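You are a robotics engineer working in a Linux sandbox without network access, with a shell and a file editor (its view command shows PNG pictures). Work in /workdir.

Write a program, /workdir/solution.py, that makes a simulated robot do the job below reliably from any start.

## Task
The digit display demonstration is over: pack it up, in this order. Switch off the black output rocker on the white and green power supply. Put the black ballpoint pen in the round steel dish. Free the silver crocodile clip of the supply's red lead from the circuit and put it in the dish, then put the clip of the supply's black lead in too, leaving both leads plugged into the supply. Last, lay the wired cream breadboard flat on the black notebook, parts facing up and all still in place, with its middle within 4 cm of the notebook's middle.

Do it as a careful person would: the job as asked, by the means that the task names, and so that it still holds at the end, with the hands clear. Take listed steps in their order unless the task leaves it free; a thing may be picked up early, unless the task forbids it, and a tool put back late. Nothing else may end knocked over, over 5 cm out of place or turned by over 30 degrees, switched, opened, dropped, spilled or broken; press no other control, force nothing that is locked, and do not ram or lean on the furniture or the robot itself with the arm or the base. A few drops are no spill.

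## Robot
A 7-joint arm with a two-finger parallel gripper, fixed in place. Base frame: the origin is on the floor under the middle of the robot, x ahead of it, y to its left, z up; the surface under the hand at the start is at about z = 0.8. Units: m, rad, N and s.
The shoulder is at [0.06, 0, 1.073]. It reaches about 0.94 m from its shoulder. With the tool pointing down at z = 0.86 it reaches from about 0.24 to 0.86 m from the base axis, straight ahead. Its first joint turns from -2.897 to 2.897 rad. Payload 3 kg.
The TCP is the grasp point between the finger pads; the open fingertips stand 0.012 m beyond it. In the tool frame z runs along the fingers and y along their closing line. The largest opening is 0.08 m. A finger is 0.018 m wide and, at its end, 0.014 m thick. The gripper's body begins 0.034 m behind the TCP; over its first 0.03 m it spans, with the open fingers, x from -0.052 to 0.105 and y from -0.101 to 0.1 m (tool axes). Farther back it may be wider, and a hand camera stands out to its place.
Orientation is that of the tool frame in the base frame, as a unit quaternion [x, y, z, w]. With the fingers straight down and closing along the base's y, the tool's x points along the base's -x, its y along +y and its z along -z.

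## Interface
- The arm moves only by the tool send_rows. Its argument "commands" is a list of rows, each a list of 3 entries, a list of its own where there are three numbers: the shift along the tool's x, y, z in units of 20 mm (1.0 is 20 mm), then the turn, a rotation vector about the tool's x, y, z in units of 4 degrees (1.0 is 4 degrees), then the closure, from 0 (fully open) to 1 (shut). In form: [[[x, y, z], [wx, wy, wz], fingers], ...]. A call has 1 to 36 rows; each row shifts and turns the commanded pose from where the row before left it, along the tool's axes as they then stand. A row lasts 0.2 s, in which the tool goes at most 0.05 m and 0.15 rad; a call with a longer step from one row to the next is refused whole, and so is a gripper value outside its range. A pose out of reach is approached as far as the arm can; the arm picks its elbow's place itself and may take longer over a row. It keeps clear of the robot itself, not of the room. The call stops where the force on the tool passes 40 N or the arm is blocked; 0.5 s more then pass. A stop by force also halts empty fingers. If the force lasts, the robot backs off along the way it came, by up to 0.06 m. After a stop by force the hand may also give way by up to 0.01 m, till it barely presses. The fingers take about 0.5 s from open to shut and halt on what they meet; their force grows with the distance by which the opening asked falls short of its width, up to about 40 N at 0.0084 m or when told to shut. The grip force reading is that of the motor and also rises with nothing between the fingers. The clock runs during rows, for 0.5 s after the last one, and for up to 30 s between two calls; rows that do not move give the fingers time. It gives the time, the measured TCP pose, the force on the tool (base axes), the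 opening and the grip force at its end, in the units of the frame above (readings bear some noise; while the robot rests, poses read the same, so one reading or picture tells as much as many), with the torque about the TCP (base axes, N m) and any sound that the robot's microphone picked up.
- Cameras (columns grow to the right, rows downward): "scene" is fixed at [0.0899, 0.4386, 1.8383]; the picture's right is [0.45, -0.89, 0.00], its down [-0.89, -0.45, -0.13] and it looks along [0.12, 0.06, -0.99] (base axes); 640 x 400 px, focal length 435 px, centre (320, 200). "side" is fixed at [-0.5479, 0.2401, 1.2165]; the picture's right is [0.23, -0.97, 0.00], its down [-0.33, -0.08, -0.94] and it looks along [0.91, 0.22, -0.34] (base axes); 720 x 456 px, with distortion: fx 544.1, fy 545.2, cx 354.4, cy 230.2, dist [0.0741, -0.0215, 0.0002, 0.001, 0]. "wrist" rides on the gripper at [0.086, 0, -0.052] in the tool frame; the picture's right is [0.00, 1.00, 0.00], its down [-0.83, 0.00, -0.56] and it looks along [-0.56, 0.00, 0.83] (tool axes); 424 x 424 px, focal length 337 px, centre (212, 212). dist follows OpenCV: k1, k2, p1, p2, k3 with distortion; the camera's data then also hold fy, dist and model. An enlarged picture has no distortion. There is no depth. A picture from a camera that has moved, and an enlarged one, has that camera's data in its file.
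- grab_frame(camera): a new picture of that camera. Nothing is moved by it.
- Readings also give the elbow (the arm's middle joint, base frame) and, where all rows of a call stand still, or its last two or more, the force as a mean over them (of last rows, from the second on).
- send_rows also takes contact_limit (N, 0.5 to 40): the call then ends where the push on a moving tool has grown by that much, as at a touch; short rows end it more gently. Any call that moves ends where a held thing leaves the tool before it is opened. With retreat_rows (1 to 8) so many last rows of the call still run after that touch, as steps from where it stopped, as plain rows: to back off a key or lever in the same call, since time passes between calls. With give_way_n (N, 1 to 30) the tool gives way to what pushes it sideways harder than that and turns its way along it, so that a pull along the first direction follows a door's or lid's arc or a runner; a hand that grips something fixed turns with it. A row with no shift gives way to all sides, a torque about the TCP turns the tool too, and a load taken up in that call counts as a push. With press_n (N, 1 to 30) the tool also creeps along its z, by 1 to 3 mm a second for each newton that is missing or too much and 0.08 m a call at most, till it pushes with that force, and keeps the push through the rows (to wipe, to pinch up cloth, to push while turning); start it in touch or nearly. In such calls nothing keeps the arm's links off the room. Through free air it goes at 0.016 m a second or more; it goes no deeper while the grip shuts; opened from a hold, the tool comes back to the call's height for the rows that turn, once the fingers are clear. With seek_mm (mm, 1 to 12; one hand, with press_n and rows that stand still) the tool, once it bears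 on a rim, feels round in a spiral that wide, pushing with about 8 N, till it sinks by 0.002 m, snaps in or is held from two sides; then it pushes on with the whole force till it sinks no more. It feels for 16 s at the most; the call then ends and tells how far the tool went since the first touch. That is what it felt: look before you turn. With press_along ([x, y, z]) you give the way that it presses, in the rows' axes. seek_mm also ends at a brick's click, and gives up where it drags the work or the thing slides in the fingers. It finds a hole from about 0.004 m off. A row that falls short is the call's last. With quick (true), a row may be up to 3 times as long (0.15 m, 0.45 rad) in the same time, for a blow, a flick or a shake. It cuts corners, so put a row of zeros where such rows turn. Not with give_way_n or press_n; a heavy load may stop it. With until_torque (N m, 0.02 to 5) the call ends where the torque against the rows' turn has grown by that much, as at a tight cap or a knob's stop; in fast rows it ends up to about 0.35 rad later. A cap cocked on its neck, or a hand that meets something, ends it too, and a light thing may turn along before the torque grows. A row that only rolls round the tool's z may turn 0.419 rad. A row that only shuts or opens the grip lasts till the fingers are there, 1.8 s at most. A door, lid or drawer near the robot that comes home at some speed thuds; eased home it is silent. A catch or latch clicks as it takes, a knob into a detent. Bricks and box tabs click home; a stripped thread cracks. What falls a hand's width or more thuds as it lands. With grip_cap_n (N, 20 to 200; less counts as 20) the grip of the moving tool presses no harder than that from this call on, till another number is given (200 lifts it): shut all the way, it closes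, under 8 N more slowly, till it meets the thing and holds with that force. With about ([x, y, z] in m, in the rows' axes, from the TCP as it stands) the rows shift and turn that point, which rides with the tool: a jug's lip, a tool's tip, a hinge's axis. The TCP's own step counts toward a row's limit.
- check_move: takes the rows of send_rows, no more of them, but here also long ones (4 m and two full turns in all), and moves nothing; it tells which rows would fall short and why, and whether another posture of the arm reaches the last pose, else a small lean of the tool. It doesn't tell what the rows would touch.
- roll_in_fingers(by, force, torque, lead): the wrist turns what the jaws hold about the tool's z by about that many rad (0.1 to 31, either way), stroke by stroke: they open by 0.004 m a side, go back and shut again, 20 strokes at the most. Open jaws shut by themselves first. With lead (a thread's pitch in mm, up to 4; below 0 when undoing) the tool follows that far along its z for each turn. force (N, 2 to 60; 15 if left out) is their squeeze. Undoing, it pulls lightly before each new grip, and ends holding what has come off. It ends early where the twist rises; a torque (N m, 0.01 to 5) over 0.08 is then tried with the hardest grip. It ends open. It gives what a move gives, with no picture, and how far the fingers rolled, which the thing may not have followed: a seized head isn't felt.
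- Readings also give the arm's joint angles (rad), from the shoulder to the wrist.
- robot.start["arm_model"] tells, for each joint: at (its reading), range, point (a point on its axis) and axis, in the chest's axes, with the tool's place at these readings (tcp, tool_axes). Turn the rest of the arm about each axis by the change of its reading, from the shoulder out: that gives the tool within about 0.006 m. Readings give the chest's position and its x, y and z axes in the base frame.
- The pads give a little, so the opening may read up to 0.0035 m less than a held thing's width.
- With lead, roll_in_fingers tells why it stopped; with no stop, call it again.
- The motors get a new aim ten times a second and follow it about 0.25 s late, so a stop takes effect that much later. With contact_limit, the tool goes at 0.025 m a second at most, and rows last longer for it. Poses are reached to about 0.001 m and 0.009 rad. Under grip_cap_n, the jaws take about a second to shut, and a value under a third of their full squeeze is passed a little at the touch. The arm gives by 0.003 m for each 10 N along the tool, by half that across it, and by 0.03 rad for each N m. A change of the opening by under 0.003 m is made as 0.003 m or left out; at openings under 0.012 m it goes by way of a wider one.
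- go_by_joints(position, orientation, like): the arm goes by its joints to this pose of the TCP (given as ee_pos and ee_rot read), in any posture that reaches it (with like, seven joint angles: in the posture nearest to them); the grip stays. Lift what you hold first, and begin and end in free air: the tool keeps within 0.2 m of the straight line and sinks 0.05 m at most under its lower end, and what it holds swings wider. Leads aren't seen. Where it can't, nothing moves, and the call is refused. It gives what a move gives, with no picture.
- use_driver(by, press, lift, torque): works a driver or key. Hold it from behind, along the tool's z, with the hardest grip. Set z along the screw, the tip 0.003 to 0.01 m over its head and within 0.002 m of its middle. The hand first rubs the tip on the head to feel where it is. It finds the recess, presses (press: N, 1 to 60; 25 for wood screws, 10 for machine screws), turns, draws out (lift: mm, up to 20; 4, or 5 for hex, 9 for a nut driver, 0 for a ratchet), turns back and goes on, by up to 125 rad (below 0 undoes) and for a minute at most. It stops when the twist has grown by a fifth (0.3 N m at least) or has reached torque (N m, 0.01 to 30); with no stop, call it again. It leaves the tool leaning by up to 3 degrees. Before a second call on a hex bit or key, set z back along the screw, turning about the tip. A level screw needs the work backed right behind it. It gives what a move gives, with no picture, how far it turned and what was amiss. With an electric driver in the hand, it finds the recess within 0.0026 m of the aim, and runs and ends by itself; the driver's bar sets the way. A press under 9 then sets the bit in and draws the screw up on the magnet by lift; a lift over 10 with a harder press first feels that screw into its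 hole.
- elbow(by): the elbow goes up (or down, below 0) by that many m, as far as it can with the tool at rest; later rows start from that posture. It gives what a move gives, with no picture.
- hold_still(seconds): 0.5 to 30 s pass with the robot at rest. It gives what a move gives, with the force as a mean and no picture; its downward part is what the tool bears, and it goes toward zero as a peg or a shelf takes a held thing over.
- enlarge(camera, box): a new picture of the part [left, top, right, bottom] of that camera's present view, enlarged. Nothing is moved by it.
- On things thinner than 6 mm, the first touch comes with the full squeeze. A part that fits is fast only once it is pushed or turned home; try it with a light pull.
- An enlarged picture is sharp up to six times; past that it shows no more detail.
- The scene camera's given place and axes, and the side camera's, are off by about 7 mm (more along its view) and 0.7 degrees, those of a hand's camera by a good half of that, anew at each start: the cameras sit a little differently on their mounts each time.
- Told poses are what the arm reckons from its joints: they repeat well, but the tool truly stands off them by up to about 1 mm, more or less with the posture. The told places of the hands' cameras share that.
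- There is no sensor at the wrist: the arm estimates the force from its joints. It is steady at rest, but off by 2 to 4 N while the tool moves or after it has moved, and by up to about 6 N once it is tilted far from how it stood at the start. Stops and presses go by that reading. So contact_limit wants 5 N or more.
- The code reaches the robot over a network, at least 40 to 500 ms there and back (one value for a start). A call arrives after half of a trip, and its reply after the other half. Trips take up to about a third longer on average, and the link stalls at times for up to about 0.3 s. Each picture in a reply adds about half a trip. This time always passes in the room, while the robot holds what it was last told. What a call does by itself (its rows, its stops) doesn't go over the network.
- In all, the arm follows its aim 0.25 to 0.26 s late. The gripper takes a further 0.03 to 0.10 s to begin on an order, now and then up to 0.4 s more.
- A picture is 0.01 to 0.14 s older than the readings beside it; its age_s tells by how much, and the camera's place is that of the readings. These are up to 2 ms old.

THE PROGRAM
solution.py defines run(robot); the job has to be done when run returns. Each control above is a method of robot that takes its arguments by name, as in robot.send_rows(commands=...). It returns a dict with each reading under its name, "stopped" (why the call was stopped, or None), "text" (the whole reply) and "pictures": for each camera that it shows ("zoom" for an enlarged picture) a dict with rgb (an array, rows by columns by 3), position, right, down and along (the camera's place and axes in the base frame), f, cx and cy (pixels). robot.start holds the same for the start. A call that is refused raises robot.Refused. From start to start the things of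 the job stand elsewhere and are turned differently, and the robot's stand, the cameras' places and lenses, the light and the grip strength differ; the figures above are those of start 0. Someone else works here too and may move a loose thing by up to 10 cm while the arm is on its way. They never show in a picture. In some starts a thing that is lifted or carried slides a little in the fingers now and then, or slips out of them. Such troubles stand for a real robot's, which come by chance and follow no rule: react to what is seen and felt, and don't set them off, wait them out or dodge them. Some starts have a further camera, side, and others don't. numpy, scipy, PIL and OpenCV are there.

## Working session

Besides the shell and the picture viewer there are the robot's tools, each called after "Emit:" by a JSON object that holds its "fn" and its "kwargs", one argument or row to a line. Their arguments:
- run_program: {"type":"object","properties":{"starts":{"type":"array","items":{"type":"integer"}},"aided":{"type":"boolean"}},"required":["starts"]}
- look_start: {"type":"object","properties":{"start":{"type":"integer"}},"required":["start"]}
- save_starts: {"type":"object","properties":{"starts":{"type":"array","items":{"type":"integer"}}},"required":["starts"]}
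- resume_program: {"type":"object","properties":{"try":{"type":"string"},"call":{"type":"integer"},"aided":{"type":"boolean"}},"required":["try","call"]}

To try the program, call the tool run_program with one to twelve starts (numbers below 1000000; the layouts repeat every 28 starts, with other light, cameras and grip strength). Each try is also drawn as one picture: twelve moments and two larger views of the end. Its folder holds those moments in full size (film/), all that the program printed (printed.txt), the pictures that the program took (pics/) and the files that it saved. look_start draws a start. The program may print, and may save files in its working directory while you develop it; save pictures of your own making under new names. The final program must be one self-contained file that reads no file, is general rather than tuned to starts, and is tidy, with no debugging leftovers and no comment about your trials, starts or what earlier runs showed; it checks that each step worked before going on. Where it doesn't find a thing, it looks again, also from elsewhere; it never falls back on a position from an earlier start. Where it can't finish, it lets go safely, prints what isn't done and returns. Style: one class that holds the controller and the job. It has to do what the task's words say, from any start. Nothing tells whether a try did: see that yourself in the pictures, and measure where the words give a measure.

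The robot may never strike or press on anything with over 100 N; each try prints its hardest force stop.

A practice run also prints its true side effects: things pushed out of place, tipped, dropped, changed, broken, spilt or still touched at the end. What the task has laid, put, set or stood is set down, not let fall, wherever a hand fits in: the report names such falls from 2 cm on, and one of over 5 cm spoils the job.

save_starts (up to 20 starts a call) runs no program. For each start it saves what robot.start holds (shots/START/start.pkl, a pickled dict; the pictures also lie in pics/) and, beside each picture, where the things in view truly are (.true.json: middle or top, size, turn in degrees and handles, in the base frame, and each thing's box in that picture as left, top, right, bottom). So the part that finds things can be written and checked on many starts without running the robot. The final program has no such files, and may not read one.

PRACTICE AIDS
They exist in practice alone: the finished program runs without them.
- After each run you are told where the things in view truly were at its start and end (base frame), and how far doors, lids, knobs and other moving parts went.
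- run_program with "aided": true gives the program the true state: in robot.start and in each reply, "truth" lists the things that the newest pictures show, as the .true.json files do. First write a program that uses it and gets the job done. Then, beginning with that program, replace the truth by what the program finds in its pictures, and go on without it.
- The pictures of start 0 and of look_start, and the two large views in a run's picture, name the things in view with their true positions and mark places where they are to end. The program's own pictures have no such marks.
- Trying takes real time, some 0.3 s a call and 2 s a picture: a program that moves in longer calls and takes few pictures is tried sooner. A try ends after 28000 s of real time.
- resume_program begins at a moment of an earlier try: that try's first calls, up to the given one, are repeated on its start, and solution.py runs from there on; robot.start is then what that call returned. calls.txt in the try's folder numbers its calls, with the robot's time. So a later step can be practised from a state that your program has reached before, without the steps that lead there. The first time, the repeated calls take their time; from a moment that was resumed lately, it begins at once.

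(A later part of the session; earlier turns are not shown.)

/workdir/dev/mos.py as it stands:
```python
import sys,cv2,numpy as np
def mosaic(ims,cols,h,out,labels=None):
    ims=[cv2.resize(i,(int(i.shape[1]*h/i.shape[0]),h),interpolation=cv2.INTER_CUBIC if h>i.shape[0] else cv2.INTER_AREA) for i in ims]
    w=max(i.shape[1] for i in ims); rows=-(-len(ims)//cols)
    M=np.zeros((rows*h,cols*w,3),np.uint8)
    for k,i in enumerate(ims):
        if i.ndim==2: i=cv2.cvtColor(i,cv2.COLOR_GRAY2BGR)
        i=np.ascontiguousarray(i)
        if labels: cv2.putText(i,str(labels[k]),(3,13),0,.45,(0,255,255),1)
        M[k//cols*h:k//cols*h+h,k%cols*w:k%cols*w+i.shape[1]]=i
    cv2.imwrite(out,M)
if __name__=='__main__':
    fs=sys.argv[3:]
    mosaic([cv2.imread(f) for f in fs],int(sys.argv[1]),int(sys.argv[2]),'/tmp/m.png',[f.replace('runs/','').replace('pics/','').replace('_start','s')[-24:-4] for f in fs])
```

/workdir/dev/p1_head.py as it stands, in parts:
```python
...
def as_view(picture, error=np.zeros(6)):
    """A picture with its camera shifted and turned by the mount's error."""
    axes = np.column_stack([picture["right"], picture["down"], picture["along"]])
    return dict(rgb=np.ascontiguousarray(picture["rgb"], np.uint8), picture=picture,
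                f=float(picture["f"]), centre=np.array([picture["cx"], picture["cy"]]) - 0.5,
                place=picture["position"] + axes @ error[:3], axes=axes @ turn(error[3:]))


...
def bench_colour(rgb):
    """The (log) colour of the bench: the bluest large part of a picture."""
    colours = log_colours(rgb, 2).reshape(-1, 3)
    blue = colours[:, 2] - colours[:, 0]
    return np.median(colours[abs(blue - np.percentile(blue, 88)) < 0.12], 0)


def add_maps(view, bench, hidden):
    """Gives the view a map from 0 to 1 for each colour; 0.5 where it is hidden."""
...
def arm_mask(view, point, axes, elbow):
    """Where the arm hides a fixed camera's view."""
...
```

View /tmp/m.png

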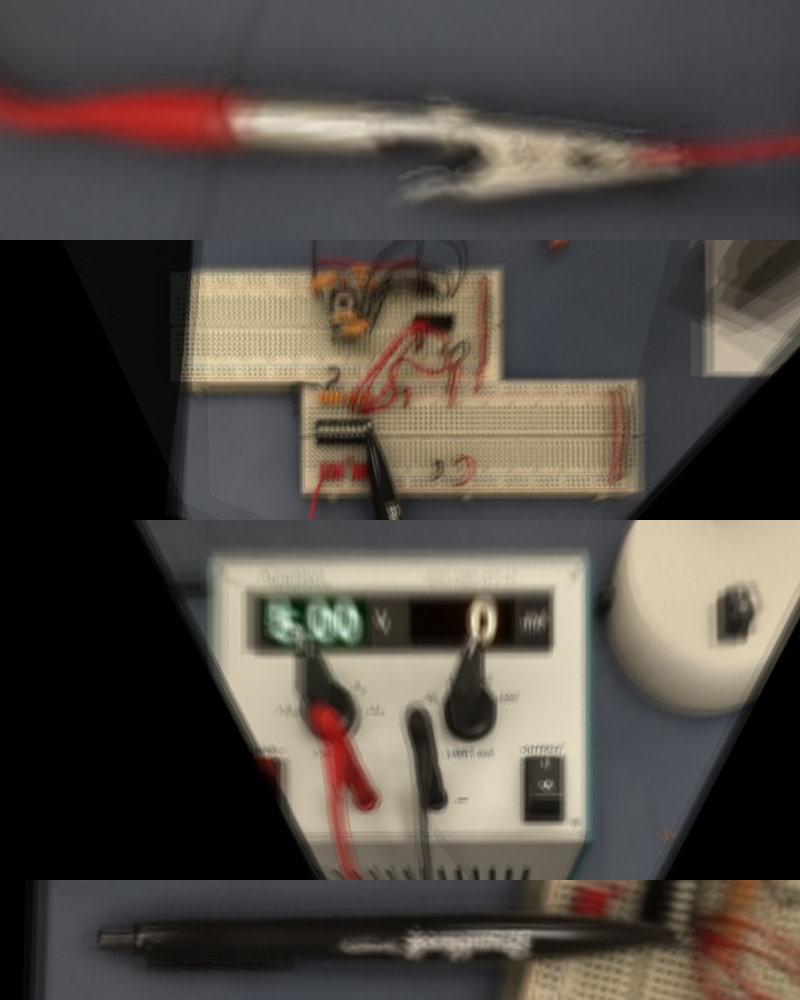

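```bash
cd /workdir; python3 dev/t_wrist.py; cp /tmp/m.png /tmp/a.png; cat > dev/v2.py <<'E'
from t_scene import *
from mos import mosaic
ims=[]
for i in (1,4,23,46):
    s=pickle.load(open(f'shots/{i}/start.pkl','rb'))
    v=as_view(s['pictures']['scene']); b=bench_colour(v['rgb']); print(np.exp(b)-6); add_maps(v,b,arm_mask(v,np.array(s['ee_pos']),Rotation.from_quat(s['ee_rot']).as_matrix(),np.array(s['elbow'])))
    ims+=[(np.dstack([v['maps'][k] for k in('plain','bright','black')])*255).astype('u1')]
mosaic(ims,2,337,'/tmp/m.png')
a=cv2.imread('/tmp/a.png'); m=cv2.imread('/tmp/m.png'); cv2.imwrite('/tmp/m.png',np.vstack([a[:360,:m.shape[1]],m]))
E
python3 dev/v2.py
```

```text
('board', 'cal0') 0.60/0.58(19,-0,0) 0.74/0.63(1,-1,0) 0.71/0.59(2,-1,-0) 0.69/0.57(-1,-2,0) 0.73/0.68(5,-0,-0) 0.74/0.64(0,-1,1) 0.00/0.67(0,0,0) 0.70/0.57(-9,-4,2) 0.75/0.68(-0,-1,-0) 0.70/0.62(2,-1,0)
('board', 'cal1') 0.79/0.67(1,-1,0) 0.76/0.54(1,-1,-0) 0.73/0.57(2,-2,-0) 0.78/0.56(-0,-3,-0) 0.75/0.53(5,-1,-0) 0.78/0.60(-4,0,0) 0.75/0.69(5,-0,-1) 0.72/0.54(6,-4,-1) 0.77/0.58(0,-2,0) 0.76/0.53(2,-2,0)
('supply', 'supply') 0.85/0.61(1,-1,1) 0.86/0.65(2,1,0) 0.83/0.67(-0,3,1) 0.84/0.63(1,-3,0) 0.83/0.66(2,4,1) 0.79/0.59(-2,-3,1) 0.83/0.65(2,4,0) 0.00/0.64(0,0,0) 0.00/0.67(0,0,0) 0.86/0.67(1,1,1)
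('dish', 'dish') 0.93/0.00(-1,-1,0) 0.90/0.00(0,0,0) 0.83/0.00(-4,1,0) 0.94/0.59(-2,-2,0) 0.81/0.00(0,4,0) 0.83/0.53(-1,2,0) 0.83/0.63(2,-3,0) 0.78/0.58(-2,6,0) 0.91/0.00(0,-1,0) 0.83/0.00(2,-1,0)
('notebook', 'nb') 0.93/0.78(-1,-2,0) 0.91/0.79(1,-5,0) 0.96/0.77(0,-5,0) 0.94/0.00(-1,-7,0) 0.93/0.79(1,-5,0) 0.89/0.78(1,-10,-1) 0.86/0.78(1,-3,0) 0.95/0.80(-2,-3,0) 0.91/0.78(1,3,-0) 0.91/0.79(-1,0,0)
('pen', 'pen') 0.87/0.86(6,-2,1) 0.88/0.84(4,-0,1) 0.86/0.75(13,2,1) 0.89/0.85(2,0,1) 0.83/0.75(1,-1,1) 0.91/0.81(2,-0,1) 0.84/0.77(9,-1,1) 0.84/0.73(10,-0,1) 0.87/0.87(4,1,1) 0.86/0.85(6,-1,1)
('red clip', 'red') 0.98/0.75(2,-1,-1) 1.00/0.76(0,-1,-2) 0.99/0.75(-1,2,-2) 0.98/0.76(-1,0,-1) 1.00/0.75(-0,-1,-2) 0.98/0.74(2,1,-1) 1.00/0.78(0,-0,-2) 0.99/0.76(-3,-1,-1) 1.00/0.75(-0,1,-2) 0.95/0.72(-0,-0,-1)
('black clip', 'black') 0.98/0.62(3,-1,0) 1.00/0.70(5,-1,0) 0.93/0.80(10,-1,1) 0.92/0.66(-0,-2,-0) 1.00/0.71(-4,1,-1) 0.95/0.57(6,1,0) 1.00/0.77(-1,2,-2) 1.00/0.70(-2,2,-2) 1.00/0.73(6,2,-1) 0.99/0.78(-0,2,-1)
('black clip', 'wleads') 0.93/0.59(4,-0,-0) 0.95/0.73(3,2,2) 0.88/0.60(-7,12,6) 0.92/0.69(1,0,-1) 0.97/0.61(-3,-1,-2) 0.88/0.72(3,-1,2) 0.97/0.76(1,4,3) 0.91/0.61(1,-2,-6) 0.91/0.73(3,-1,-0) 0.00/0.64(0,0,0)
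('black clip', 'leads') 0.92/0.73(-2,-4,2) 0.98/0.76(-3,4,2) 0.92/0.73(-4,-4,1) 0.90/0.72(-6,9,-0) 0.98/0.76(14,1,0) 0.90/0.74(5,8,0) 0.97/0.77(-6,6,-1) 0.96/0.71(1,9,-2) 0.93/0.77(-0,12,-1) 0.95/0.77(-10,-15,2)
('red clip', 'leads') 0.97/0.73(6,-8,0) 0.97/0.75(5,5,0) 0.98/0.73(-3,-7,0) 0.98/0.73(10,5,0) 0.96/0.70(-8,8,-1) 0.97/0.71(8,7,0) 0.96/0.74(13,-0,1) 0.98/0.73(-1,-10,-0) 0.97/0.72(-5,9,-0) 0.95/0.76(21,-3,-0)
[66.60558 70.53105 77.03589]
[82.50258 88.41328 97.10058]
[74.48357 76.16932 79.18161]
[68.71146  71.337204 72.59892 ]
```

View /tmp/m.png

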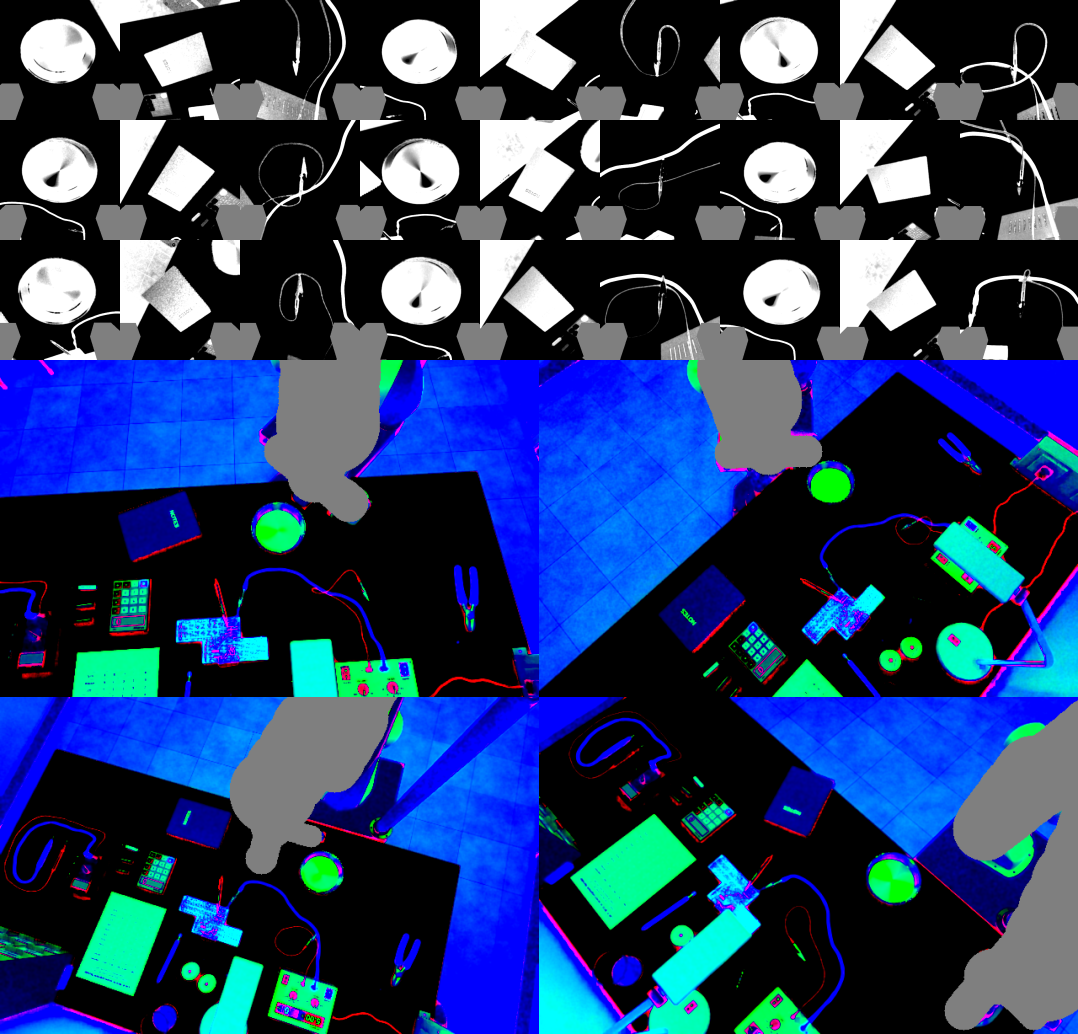

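```bash
cd /workdir && ls -la . dev runs | head -80 && cat dev/p1_head.py
```

```text
.:
total 52
drwxr-xr-x  7 agent agent 4096 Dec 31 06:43 .
drwxr-xr-x 22 root  root  4096 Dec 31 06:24 ..
drwxr-xr-x  2 agent agent 4096 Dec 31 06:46 dev
drwxr-xr-x  2 agent agent 4096 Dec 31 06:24 pics
drwxr-xr-x 15 agent agent 4096 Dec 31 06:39 runs
drwxr-xr-x 62 agent agent 4096 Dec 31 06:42 shots
-rw-r--r--  1 agent agent 5588 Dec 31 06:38 solution.py
drwxr-xr-x  3 agent agent 4096 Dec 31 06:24 start0
-rw-r--r--  1 agent agent  947 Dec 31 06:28 t1.py
-rw-r--r--  1 agent agent 1195 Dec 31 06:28 t2.py
-rw-r--r--  1 agent agent  456 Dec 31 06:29 t3.py

dev:
total 68
drwxr-xr-x 2 agent agent  4096 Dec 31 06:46 .
drwxr-xr-x 7 agent agent  4096 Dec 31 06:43 ..
-rw-r--r-- 1 agent agent  3872 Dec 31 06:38 base.py
-rw-r--r-- 1 agent agent  2875 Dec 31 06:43 cal.py
-rw-r--r-- 1 agent agent  1278 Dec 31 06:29 e1.py
-rw-r--r-- 1 agent agent  1477 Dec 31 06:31 e2.py
-rw-r--r-- 1 agent agent  3136 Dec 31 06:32 e3.py
-rw-r--r-- 1 agent agent  1716 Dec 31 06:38 e4.py
-rw-r--r-- 1 agent agent   811 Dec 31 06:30 mos.py
-rw-r--r-- 1 agent agent 15471 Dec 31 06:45 p1_head.py
-rw-r--r-- 1 agent agent  1613 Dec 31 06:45 t_scene.py
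-rw-r--r-- 1 agent agent  1629 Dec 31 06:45 t_wrist.py
-rw-r--r-- 1 agent agent   854 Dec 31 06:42 v1.py
-rw-r--r-- 1 agent agent   564 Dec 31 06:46 v2.py

runs:
total 60
drwxr-xr-x 15 agent agent 4096 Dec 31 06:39 .
drwxr-xr-x  7 agent agent 4096 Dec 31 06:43 ..
drwxr-xr-x  4 agent agent 4096 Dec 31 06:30 003_start3
drwxr-xr-x  4 agent agent 4096 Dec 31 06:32 004_start5
drwxr-xr-x  4 agent agent 4096 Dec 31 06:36 005_start1
drwxr-xr-x  4 agent agent 4096 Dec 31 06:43 006_start56
drwxr-xr-x  4 agent agent 4096 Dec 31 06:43 006_start71
drwxr-xr-x  4 agent agent 4096 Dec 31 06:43 007_start58
drwxr-xr-x  4 agent agent 4096 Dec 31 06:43 007_start60
drwxr-xr-x  4 agent agent 4096 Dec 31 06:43 007_start61
drwxr-xr-x  4 agent agent 4096 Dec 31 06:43 007_start66
drwxr-xr-x  4 agent agent 4096 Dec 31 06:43 007_start67
drwxr-xr-x  4 agent agent 4096 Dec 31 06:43 007_start70
drwxr-xr-x  4 agent agent 4096 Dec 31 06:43 007_start72
drwxr-xr-x  4 agent agent 4096 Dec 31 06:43 007_start75
"""Packs up the digit display demonstration.

Things are found by laying outline models over colour maps of the pictures:
roughly with the scene camera, then closely with the hand camera. A pose is
(x, y, z, heading, rise), where rise lifts the front end of a long thing.
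"""
import itertools

import cv2
import numpy as np
from scipy.optimize import least_squares
from scipy.spatial.transform import Rotation

DEG = np.pi / 180
UP = np.array([0.0, 0.0, 1.0])

BENCH = 0.8
SHOULDER = np.array([0.06, 0.0, 1.073])
ARM_SPAN = 0.711                      # shoulder to wrist, elbow still bent
WRIST_RANGE = (-108 * DEG, 198 * DEG)  # hand heading against the arm's bearing
FINGERTIP = 0.012                     # beyond the TCP

DISH_RIM, DISH_FLOOR, DISH_HEIGHT = 0.074, 0.060, 0.042
BOARD_WIDTH, BOARD_HEIGHT = 0.0545, 0.0085
NOTEBOOK_HEIGHT = 0.013
PANEL_HEIGHT = 0.066


# ---------------------------------------------------------------- geometry

def unit(heading):
    return np.array([np.cos(heading), np.sin(heading), 0.0])


def at(point, z):
    return np.array([point[0], point[1], z])


def wrap(angle):
    return (angle + np.pi) % (2 * np.pi) - np.pi


def apart(a, b):
    return float(np.hypot(a[0] - b[0], a[1] - b[1]))


def direction(a, b):
    return float(np.arctan2(b[1] - a[1], b[0] - a[0]))


def bearing(point):
    return direction(SHOULDER, point)


def turn(vector):
    return Rotation.from_rotvec(vector).as_matrix()


def frames(poses):
    """The axes (as columns) of things at these poses."""
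    poses = np.asarray(poses, float)
    angles = np.stack([poses[..., 3], -poses[..., 4]], -1)
    return Rotation.from_euler("ZY", angles).as_matrix()


def on(pose, local):
    """Points given in a thing's own axes, in the base frame."""
    return np.asarray(pose[:3]) + np.asarray(local, float) @ frames(pose).T


def within(pose, points):
    """Points of the base frame, in a thing's own axes."""
    return (np.asarray(points) - pose[:3]) @ frames(pose)


def hand_axes(heading, pitch=0.0):
    """Fingers down, camera looking along heading; pitch lifts the camera."""
    axes = np.column_stack([-unit(heading), unit(heading + np.pi / 2), -UP])
    return axes @ turn([0.0, pitch, 0.0])


def heading_of(axes):
    return float(np.arctan2(-axes[0, 1], axes[1, 1]))


def wrist_angle(point, heading):
    """The heading against the arm's bearing, as the wrist has to take it."""
    middle = np.mean(WRIST_RANGE)
    return middle + wrap(heading - bearing(point) - middle)


def wrist_allows(point, heading):
    return WRIST_RANGE[0] <= wrist_angle(point, heading) <= WRIST_RANGE[1]


def stretch(point, axes):
    """How far the wrist stands from the shoulder at this pose of the tool."""
    to_wrist = point - 0.2072 * axes[:, 2] - SHOULDER
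    along = to_wrist @ axes[:, 2]
    return np.hypot(along, np.linalg.norm(to_wrist - along * axes[:, 2]) - 0.088)


def leaned(point, axes):
    """The axes, leaned outward just as far as reaching the point needs."""
    for lean in np.arange(0.0, 0.8, 0.01):
        tried = turn(lean * unit(bearing(point) - np.pi / 2)) @ axes
        if stretch(point, tried) < ARM_SPAN:
            break
    return tried


# ------------------------------------------------------------------ shapes

def patch(x0, x1, y0, y1, nx, ny, z=0.0):
    """A grid of points. Shapes are drawn in mm and kept in m."""
    xs, ys = np.linspace(x0, x1, nx), np.linspace(y0, y1, ny)
    return np.array([(x, y, z) for x in xs for y in ys]) / 1000


def border(corners, offsets, step, closed=True):
    """Points along an anticlockwise outline, shifted outward by each offset."""
    corners = np.array(corners, float)
    ends = np.roll(corners, -1, 0) if closed else corners[1:]
    points = []
    for a, b in zip(corners, ends):
        length = np.linalg.norm(b - a)
        outward = np.array([b[1] - a[1], a[0] - b[0]]) / length
        count = max(1, round(length / step))
        points += [(*(a + (b - a) * (k + 0.5) / count + offset * outward), 0.0)
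                   for k in range(count) for offset in offsets]
    return np.array(points) / 1000


def box(x0, x1, y0, y1):
    return [(x0, y0), (x1, y0), (x1, y1), (x0, y1)]


def circles(radii, count):
    angles = np.arange(count) * 2 * np.pi / count
    return np.array([radius * unit(a) for radius in radii for a in angles]) / 1000


def clip_shape(boot, side):
    """A crocodile clip, nose along x, with its lever toward side * y."""
    flip = np.array([1.0, -side, 1.0])
    head = np.array([(11, -1), (12, -4), (11, -7.5), (15, -1.5), (15, -7), (19, -2),
                     (19, -4.5), (19, -6.5), (23, -2.5), (23, -6.3), (27, -3),
                     (27, -5.8), (31, -4.5), (34, -4.5), (6, 0), (5, -8.3)])
    head = np.c_[head, np.zeros(len(head))] / 1000
    around = np.vstack([
        border([(1, -10), (10, -9.5), (36, -6), (36, -3), (8, 2.5)], (1.5, 3.5), 5, False),
        patch(-19, -3, -4.5, 4, 5, 2), patch(-19, -3, -7, 6.5, 5, 2)])
    return dict(z=0.0035, step=0.003, turns=60, span=2 * np.pi, key=("metal", 0.016, 0.004 * side),
                parts=[("metal", 1, head * flip), ("metal", 1, patch(-20, -4, -0.8, 0.8, 6, 2)),
                       ("metal", -1.5, around * flip), (boot, 1, patch(-34, -22, -1.3, 1.3, 5, 2)),
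                       (boot, -0.5, patch(-34, -22, -6, 6, 4, 2))])


BOARD_OUTLINE = [(-48.5, -54.5), (116.5, -54.5), (116.5, 0), (48.5, 0),
                 (48.5, 54.5), (-116.5, 54.5), (-116.5, 0), (-48.5, 0)]
PEN_OUTLINE = [(-73, -3), (-62, -5.5), (44, -5.5), (64, -1),
               (64, 1), (44, 5.5), (-62, 5.5), (-73, 3)]
COVER = box(-105, 105, -77, 77)
PANEL, DISPLAY, ROCKER = box(-92, 92, -68, 70), box(-76, 76, 24, 53), box(60, 80, -60, -32)

# Each part is (colour, weight, points); a negative weight wants the colour absent.
# The search starts from the places that show the key's colour.
SHAPES = {
    "board": [dict(z=BOARD_HEIGHT, step=0.01, turns=24, span=np.pi, key=("bright", 0.08, -0.027),
                   parts=[("bright", 1, border(BOARD_OUTLINE, (-1, -3, -8, -20), 14)),
                          ("bright", -1, border(BOARD_OUTLINE, (1, 3, 8, 16), 14))])],
    "supply": [dict(z=PANEL_HEIGHT, step=0.006, turns=48, span=2 * np.pi, key=("red", -0.068, -0.046),
                    parts=[("bright", 1, border(PANEL, (-2, -6), 14)),
                           ("bright", -1, border(PANEL[1:] + PANEL[:1], (2, 6), 14, False)),
                           ("bright", -0.7, border(DISPLAY, (-1, -3), 12)),
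                           ("bright", 0.7, border(DISPLAY, (1, 3), 12)),
                           ("bright", -0.4, border(ROCKER, (-1, -3, -6), 6)),
                           ("bright", 0.4, border(ROCKER, (1, 3, 6), 6)),
                           ("red", 0.3, patch(-72, -64, -53, -39, 2, 4, 5))])],
    "dish": [dict(z=DISH_HEIGHT, step=0.006, turns=1, span=0.0, key=("plain", 0.0, 0.0),
                  parts=[("plain", 1, circles((73, 71, 67), 48)),
                         ("plain", 0.5, circles((55, 35), 16)),
                         ("plain", -1, circles((75, 77, 81), 48))])],
    "notebook": [dict(z=NOTEBOOK_HEIGHT, step=0.014, turns=18, span=np.pi, key=("plain", 0.0, 0.0),
                      parts=[("plain", 1, border(COVER, (-2, -6, -14), 20)),
                             ("plain", 1, patch(-80, 80, -50, 50, 5, 4)),
                             ("bright", -1, patch(-95, 95, -65, 65, 7, 5)),
                             ("plain", -1, border(COVER, (2, 6, 14), 20))])],
    "pen": [dict(z=0.008, step=0.004, turns=90, span=2 * np.pi, key=("black", -0.03, 0.0),
                 parts=[("black", 1, patch(-60, -14, -3.8, 3.8, 10, 2)),
                        ("black", 1, patch(-8, 42, -4, 4, 10, 2)),
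                        ("black", 0.5, np.vstack([patch(-72, -64, -1.5, 1.5, 4, 2),
                                                  patch(48, 62, 0, 0, 8, 1)])),
                        ("black", -2, border(PEN_OUTLINE, (1.7, 5), 7)),
                        ("black", -0.5, np.vstack([patch(-83, -75, -1.5, 1.5, 4, 2),
                                                   patch(66, 76, 0, 0, 8, 1)]))])],
    "red clip": [clip_shape("red", side) for side in (-1, 1)],
    "black clip": [clip_shape("black", side) for side in (-1, 1)],
}


# ---------------------------------------------------------------- pictures

def as_view(picture, error=np.zeros(6)):
    """A picture with its camera shifted and turned by the mount's error."""
    axes = np.column_stack([picture["right"], picture["down"], picture["along"]])
    return dict(rgb=np.ascontiguousarray(picture["rgb"], np.uint8), picture=picture,
                f=float(picture["f"]), centre=np.array([picture["cx"], picture["cy"]]) - 0.5,
                place=picture["position"] + axes @ error[:3], axes=axes @ turn(error[3:]))


def project(view, points):
    seen = (np.asarray(points) - view["place"]) @ view["axes"]
    return view["centre"] + view["f"] * seen[..., :2] / np.maximum(seen[..., 2:], 1e-3)


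def backproject(view, pixels, z):
    flat = (np.asarray(pixels, float) - view["centre"]) / view["f"]
    rays = np.concatenate([flat, np.ones_like(flat[..., :1])], -1) @ view["axes"].T
    return view["place"] + rays * (z - view["place"][2]) / np.minimum(rays[..., 2:], -1e-3)


def sample(view, image, points, outside=0.5):
    """An image's values at a table of points (rows by columns by 3)."""
    pixels = np.clip(project(view, points), -9, 9000).astype(np.float32)
    return cv2.remap(image, pixels, None, cv2.INTER_LINEAR,
                     borderMode=cv2.BORDER_CONSTANT, borderValue=outside)


def plan_grid(pose, half_x, half_y, step):
    xs, ys = np.meshgrid(np.arange(-half_x, half_x, step), np.arange(half_y, -half_y, -step))
    return on(pose, np.stack([xs, ys, np.zeros_like(xs)], -1))


def log_colours(rgb, blur):
    return np.log(cv2.GaussianBlur(rgb.astype(np.float32), (0, 0), blur) + 6)


def bench_colour(rgb):
    """The (log) colour of the bench: the bluest large part of a picture."""
    colours = log_colours(rgb, 2).reshape(-1, 3)
    blue = colours[:, 2] - colours[:, 0]
    return np.median(colours[abs(blue - np.percentile(blue, 88)) < 0.12], 0)


def add_maps(view, bench, hidden):
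    """Gives the view a map from 0 to 1 for each colour; 0.5 where it is hidden."""
    def above(values, level, softness):
        return np.clip(0.5 + (values - level) / (2 * softness), 0, 1)

    sharp, soft = log_colours(view["rgb"], 0.6), log_colours(view["rgb"], 1.2) - bench
    window = int(0.02 * view["f"] / max(view["place"][2] - BENCH, 0.1)) * 2 + 1
    ground = np.log(cv2.medianBlur(view["rgb"], min(max(window, 15), 151)) + np.float32(6))
    ground = np.minimum(ground, bench + 0.3)
    red = above(sharp[..., 0] - sharp[..., 1] - bench[0] + bench[1], 0.62, 0.15)
    maps = dict(
        red=red,
        plain=above(soft[..., 0] - soft[..., 2], 0.25, 0.08),
        bright=above(sharp[..., 1] - bench[1] + sharp[..., 0] - bench[0], 1.2, 0.4) * (1 - red),
        metal=above(sharp[..., 0] - ground[..., 0], 0.3, 0.2) * (1 - red),
        black=above(ground[..., 2] - sharp[..., 2], 0.45, 0.2) * (1 - red))
    view["maps"] = {name: np.where(hidden, 0.5, values).astype(np.float32)
                    for name, values in maps.items()}
    return view


def match(shape, poses, views):
    """How well the shape agrees with the views at each pose, from 0 to 1."""
    axes = frames(poses).transpose(0, 2, 1)
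    total = np.zeros(len(poses))
    for colour, weight, points in shape["parts"]:
        placed = poses[:, None, :3] + points @ axes
        for view in views:
            share = sample(view, view["maps"][colour], placed).mean(1)
            total += abs(weight) * np.log(0.02 + 0.98 * (share if weight > 0 else 1 - share))
    return np.exp(total / len(views) / sum(abs(part[1]) for part in shape["parts"]))


def refine(shape, pose, views, in_space=False):
    """Climbs to the best pose nearby; in_space frees the height and the rise."""
    swing = shape["span"] / shape["turns"]
    sizes = [shape["step"], shape["step"], shape["step"] * in_space, swing, swing * in_space]
    moves = np.array(list(itertools.product(*[(0, -s, s) if s else (0,) for s in sizes])), float)
    for scale in (1, 0.5, 0.25, 0.12, 0.06, 0.03):
        for _ in range(8):
            steps = moves * scale
            steps[:, :3] = steps[:, :3] @ turn(pose[3] * UP).T
            scores = match(shape, pose + steps, views)
            pose = pose + steps[scores.argmax()]
            if scores.argmax() == 0:
                break
    return pose, float(scores.max())


def search(name, view, around, radius, floor=BENCH):
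    """The places within radius where the thing may be: (score, pose, shape), best first."""
    found = []
    for shape in SHAPES[name]:
        colour, key_x, key_y = shape["key"]
        half = radius + np.hypot(key_x, key_y)
        grid = plan_grid([*around[:2], floor + shape["z"], 0, 0], half, half, shape["step"])
        keys = grid[sample(view, view["maps"][colour], grid) > 0.55]
        poses = []
        for heading in np.arange(shape["turns"]) * shape["span"] / shape["turns"]:
            middles = keys - key_x * unit(heading) - key_y * unit(heading + np.pi / 2)
            poses.append(np.c_[middles, np.full(len(keys), heading), np.zeros(len(keys))])
        poses = np.vstack(poses)
        poses = poses[np.linalg.norm(poses[:, :2] - around[:2], axis=1) < radius]
        if not len(poses):
            continue
        rough = dict(parts=[(c, w, p[::len(p) // 48 * 4 + 1]) for c, w, p in shape["parts"]])
        scores = np.concatenate([match(rough, poses[k:k + 8000], [view])
                                 for k in range(0, len(poses), 8000)])
        for _ in range(5):
            start = poses[scores.argmax()]
            pose, score = refine(shape, start, [view])
            found.append((score, pose, shape))
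            near = np.linalg.norm(poses[:, :2] - start[:2], axis=1) < 5 * shape["step"]
            scores[near & (abs(wrap(poses[:, 3] - start[3])) < 0.5)] = 0
    return sorted(found, key=lambda item: -item[0])


def finger_mask(view, point, axes, width):
    """Where the fingers hide the hand camera's view."""
    mask = np.zeros(view["rgb"].shape[:2], np.uint8)
    for side in (-1, 1):
        corners = [(x, side * (width / 2 + y), z) for x in (-0.011, 0.011)
                   for y, z in ((-0.001, 0.013), (0.016, 0.013), (0.029, -0.024), (-0.001, -0.034))]
        pixels = project(view, point + np.array(corners) @ axes.T)
        cv2.fillConvexPoly(mask, cv2.convexHull(pixels.round().astype(np.int32)), 1)
    return mask > 0


def arm_mask(view, point, axes, elbow):
    """Where the arm hides a fixed camera's view."""
    mask = np.zeros(view["rgb"].shape[:2], np.uint8)
    palm, wrist = point - 0.06 * axes[:, 2], point - 0.22 * axes[:, 2]
    links = [(at(SHOULDER, BENCH), SHOULDER, 0.1), (SHOULDER, elbow, 0.08), (elbow, wrist, 0.075),
             (wrist, palm, 0.05), (palm - 0.08 * axes[:, 1], palm + 0.08 * axes[:, 1], 0.035),
             (palm, palm + 0.09 * axes[:, 0], 0.025), (palm, point, 0.02)]
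    for a, b, radius in links:
        for centre in np.linspace(a, b, 12):
            depth = max((centre - view["place"]) @ view["axes"][:, 2], 0.1)
            pixel = np.clip(project(view, centre), -20000, 20000)
            cv2.circle(mask, (int(pixel[0]), int(pixel[1])), int(view["f"] * radius / depth), 1, -1)
    return mask > 0
```

```bash
cd /workdir && cat dev/base.py && cat dev/e3.py && cat dev/e4.py
```

```text
import numpy as np, cv2, pickle
from scipy.spatial.transform import Rotation as Rot

def tool_rot(heading, pitch=0.0):
    c, s = np.cos(heading), np.sin(heading)
    R = np.array([[-c, -s, 0], [-s, c, 0], [0, 0, -1.0]])
    return R @ Rot.from_rotvec([0, pitch, 0]).as_matrix()

class Arm:
    def __init__(self, robot):
        self.r = robot; self.s = robot.start; self.grip = 0.0; self.T={}
        self.note(robot.start); self.n=0
    def note(self, s):
        if 'ee_pos' in s: self.s = s
        tr=s.get('truth')
        if tr:
            for t in (tr['things'] if isinstance(tr,dict) else tr): self.T[t['name']]=t
        return s
    @property
    def p(self): return np.array(self.s['ee_pos'])
    @property
    def R(self): return Rot.from_quat(self.s['ee_rot']).as_matrix()
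    def rows(self, way, step=0.04, turn=0.14):
        p, R = self.p, self.R; out = []
        for q, Q in way:
            Q = R if Q is None else Q; q=np.array(q,float)
            w = Rot.from_matrix(R.T @ Q).as_rotvec()
            n = max(1, int(np.ceil(max(np.linalg.norm(q - p) / step, np.linalg.norm(w) / turn))))
            d = (q - p) / n
            for _ in range(n):
                out.append([list(map(float,R.T @ d / 0.02)), list(map(float,np.degrees(w / n) / 4)), float(self.grip)])
                R = R @ Rot.from_rotvec(w / n).as_matrix()
            p = q
        return out
    def go(self, way, step=0.04, turn=0.14, **kw):
        rows = self.rows(way, step, turn)
        for i in range(0, len(rows), 36):
            s = self.note(self.r.send_rows(commands=rows[i:i + 36], **kw))
            if s['stopped']: break
        print('go',np.round(way[-1][0],4),'err',np.round(self.p-way[-1][0],4),'t',s['t'],'F',s['wrist_force'],'w',s['width'],s['finger_force'],'q',np.round(s['joint angles'],1),(s['stopped'] or '')[:70],s.get('heard',''))
        return s
    def fingers(self, width, n=1, **kw):
        self.grip=float(np.clip(1-width/0.08,0,1))
        s=self.note(self.r.send_rows(commands=[[[0,0,0],[0,0,0],self.grip]]*n,**kw))
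        print('fingers',width,s['width'],s['finger_force'],s['wrist_force'],s['ee_pos'],s['t'],s['stopped'])
        return s
    def view_pose(self, target, heading, dist, pitch):
        R=tool_rot(heading,pitch)
        along=R@np.array([-0.56,0,0.83]); along/=np.linalg.norm(along)
        return np.array(target)-dist*along-R@np.array([0.086,0,-0.052]),R
    def grab(self,cam='wrist'):
        return self.note(self.r.grab_frame(camera=cam))
    def show(self,*names):
        for n in names: print('   ',{k:v for k,v in self.T.get(n,{}).items() if k!='box'})
def proj(pic,P):
    d=np.asarray(P)-pic['position']; z=d@pic['along']
    return np.stack([pic['cx']+pic['f']*(d@pic['right'])/z,pic['cy']+pic['f']*(d@pic['down'])/z],-1)
U=lambda h: np.array([np.cos(h),np.sin(h),0]); Z=np.array([0,0,1.]); rad=np.radians
SH=np.array([.06,0,1.073])
def at(p,z): return np.array([p[0],p[1],z])
def wrap(a): return (a+np.pi)%(2*np.pi)-np.pi
def bearing(p): return np.arctan2(p[1],p[0]-.06)
def stretch(p,R):
    v=p-.2072*R[:,2]-SH; al=v@R[:,2]
    return np.hypot(al,np.linalg.norm(v-al*R[:,2])-.088)
def lean(p,R):
    for t in np.arange(0,.9,.01):
        Q=Rot.from_rotvec(t*U(bearing(p)-np.pi/2)).as_matrix()@R
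        if stretch(p,Q)<.711: break
    return Q
def rel(h,p): return (h-bearing(p)+rad(135))%(2*np.pi)-rad(135)
def travel(a,p,h,pitch=0,step=.04):
    R=a.R; p0=a.p; h0=np.arctan2(R[1,1],R[0,1])-np.pi/2
    t0=Rot.from_matrix(tool_rot(h0).T@R).as_rotvec(); t1=np.array([0,pitch,0])
    h0=bearing(p0)+rel(h0,p0); h=bearing(p)+rel(h,p)
    n=int(max(np.linalg.norm(p-p0)/step,(abs(h-h0)+np.linalg.norm(t1-t0))/.13))+1
    way=[]
    for k in range(1,n+1):
        s=k/n; q=p0+s*(p-p0); way.append((q,lean(q,tool_rot(h0+s*(h-h0))@Rot.from_rotvec(t0+s*(t1-t0)).as_matrix())))
    return a.go(way,step=step+.002)
def run(robot):
    a=Arm(robot)
    b=a.T['wired breadboard']; y=np.radians(b['yaw']); c=np.array(b['centre']); c[2]=0
    B=lambda x,yy,z: c+Rot.from_rotvec([0,0,y]).apply([x,yy,z])
    U=lambda h: np.array([np.cos(h),np.sin(h),0]); Z=np.array([0,0,1.]); rad=np.radians
    def at(p,z): return np.array([p[0],p[1],z])
    def zoom(cam,P,h):
        u=proj(robot.start['pictures'][cam],P); return a.note(robot.enlarge(camera=cam,box=[int(u[0]-h),int(u[1]-h),int(u[0]+h),int(u[1]+h)]))
    H=y+np.pi/2
    d=np.array(a.T['steel parts dish']['centre'])
    plug=B(-.365,.086,.87); away=np.arctan2(*(d-plug)[[1,0]])
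    # pen
    h=y+rad(103); P=np.array(a.T['ballpoint pen']['centre'])
    R=tool_rot(h,rad(-8)); a.fingers(.032)
    a.go([(at(P,.92),R)]); a.grab()
    a.go([(at(P,.85),R)]); a.go([(at(P,.816),R)],step=.015); a.fingers(0,4,grip_cap_n=20); a.grab()
    a.go([(at(P,.86),R)],step=.015); a.grab(); a.show('ballpoint pen')
    h=away+np.pi; R=tool_rot(h,rad(12))
    a.go([(at(d,.885),R)],step=.025); a.grab(); a.show('ballpoint pen')
    a.go([(at(d,.828)-.002*U(h),R)],step=.005,contact_limit=5); a.grab(); zoom('side',d,50); a.show('ballpoint pen','pen click button')
    a.fingers(.025,3); a.go([(at(d,.95),tool_rot(h))],step=.02); a.grab(); zoom('side',d,50); a.show('ballpoint pen','pen click button','steel parts dish')
    for name,side in (('red',1),('black',-1)):
        a.grab('scene')
        t=a.T[name+' lead alligator clip']; h=rad(t['yaw']+90); P=np.array(t['centre'])+.001*U(h)+.003*U(h-np.pi/2)
        R=tool_rot(h); a.fingers(.026)
        a.go([(at(P,.92),tool_rot(H)),(at(P,.9),R)]); a.grab()
        a.go([(at(P,.84),R)]); a.go([(at(P,.8135),R)],step=.01); a.grab()
        a.fingers(0,6,grip_cap_n=20); a.note(robot.enlarge(camera='wrist',box=[112,224,312,424])); zoom('side',P,30); a.show(name+' lead alligator clip',name+' lead clip jaw','supply wire')
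        a.go([(at(P,.815)-.015*U(h),R)],step=.005); a.grab(); a.go([(at(a.p,.87),R)],step=.015); a.grab(); a.show(name+' lead alligator clip',name+' lead clip jaw','supply wire')
        h2=away+rad(50)
        R=tool_rot(h2,rad(15)); G=d+side*.025*U(away+np.pi/2)
        a.go([(at(G,.875),R)],step=.025); a.grab()
        a.go([(at(G,.826),R)],step=.005,contact_limit=5); a.grab(); zoom('side',d,50); a.show(name+' lead alligator clip')
        a.fingers(.022,3); a.go([(at(d,.95),tool_rot(h2))],step=.02); a.grab(); zoom('side',d,50); a.show(name+' lead alligator clip','ballpoint pen','steel parts dish')
    n=np.array(a.T['notebook']['centre'])
    P=B(.062,-.0272,.814); R=tool_rot(y); a.fingers(.08)
    a.go([(at(P,.92),R)]); a.grab(); a.go([(at(P,.84),R)]); a.go([(at(P,.8135),R)],step=.01); a.grab()
    a.fingers(0,6,grip_cap_n=200); a.grab(); a.show('wired breadboard')
    a.go([(at(P,.845),R)],step=.01); a.grab(); zoom('side',P,70); a.show('wired breadboard')
    G=n+(P-c)
    a.go([(at(G,.845),R)],step=.02); a.grab(); zoom('side',n,70); a.show('wired breadboard')
    a.go([(at(G,.8262),R)],step=.004,contact_limit=6); a.fingers(.08,3); a.go([(at(G,.95),R)]); a.grab(); a.grab('scene'); a.show('wired breadboard','notebook')
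def run(robot):
    a=Arm(robot); D={}
    b=a.T['wired breadboard']; y=np.radians(b['yaw']); c=np.array(b['centre']); c[2]=0
    B=lambda x,yy,z: c+Rot.from_rotvec([0,0,y]).apply([x,yy,z])
    def zoom(cam,P,h):
        pic=robot.start['pictures'][cam]; u=proj(pic,P); h=h*pic['f']/((P-pic['position'])@pic['along'])
        return a.note(robot.enlarge(camera=cam,box=[int(max(0,u[0]-h)),int(max(0,u[1]-h)),int(min(640,u[0]+h)),int(min(400,u[1]+h))]))['pictures']['zoom']
    W=lambda: a.grab()['pictures']['wrist']
    H=y+np.pi/2
    D['scene']=robot.start['pictures']['scene']
    travel(a,B(0,-.2,1.0),H)
    for k,dh in enumerate((-1.4,0,1.4)):
        P=B(0,-.03,.92); travel(a,P,bearing(P)+dh); D['cal%d'%k]=W()
    travel(a,B(0,-.1,.93),H+.2); D['pen']=W()
    travel(a,B(-.058,-.11,.89),min(y+rad(256),bearing(B(-.058,-.11,.89))+rad(200))); D['red']=W()
    travel(a,B(0.05,-.3,1.0),H); D['scene2']=a.grab('scene')['pictures']['scene']; D['leads']=zoom('scene',B(-.24,-.08,.8),.2)
    n=np.array(a.T['notebook']['centre']); travel(a,at(n,1.05)-.07*U(bearing(n)),bearing(n),.2); D['nb']=W()
    d=np.array(a.T['steel parts dish']['centre']); travel(a,at(d,.95)-.02*U(bearing(d)),bearing(d)); D['dish']=W()
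    t=a.T['black lead alligator clip']; P=np.array(t['centre']); h=rad(t['yaw']+90); h=bearing(P)+wrap(2*(h-bearing(P)))/2
    travel(a,B(-.27,-.14,1.0),H,.25); D['wleads']=W()
    travel(a,B(-.27,-.14,.9),H);travel(a,at(P,.88),h); D['black']=W()
    travel(a,B(-.3,-.1,.95),H,-.3); travel(a,B(-.32,.07,.96),H,-.35); D['supply']=W()
    travel(a,B(-.295,.085,.925),H,-.35); D['rocker']=W()
    travel(a,B(-.3,-.1,.95),H,-.3)
    D['T']=a.T
    pickle.dump(D,open('data.pkl','wb'))
    print(' '*3000)
```

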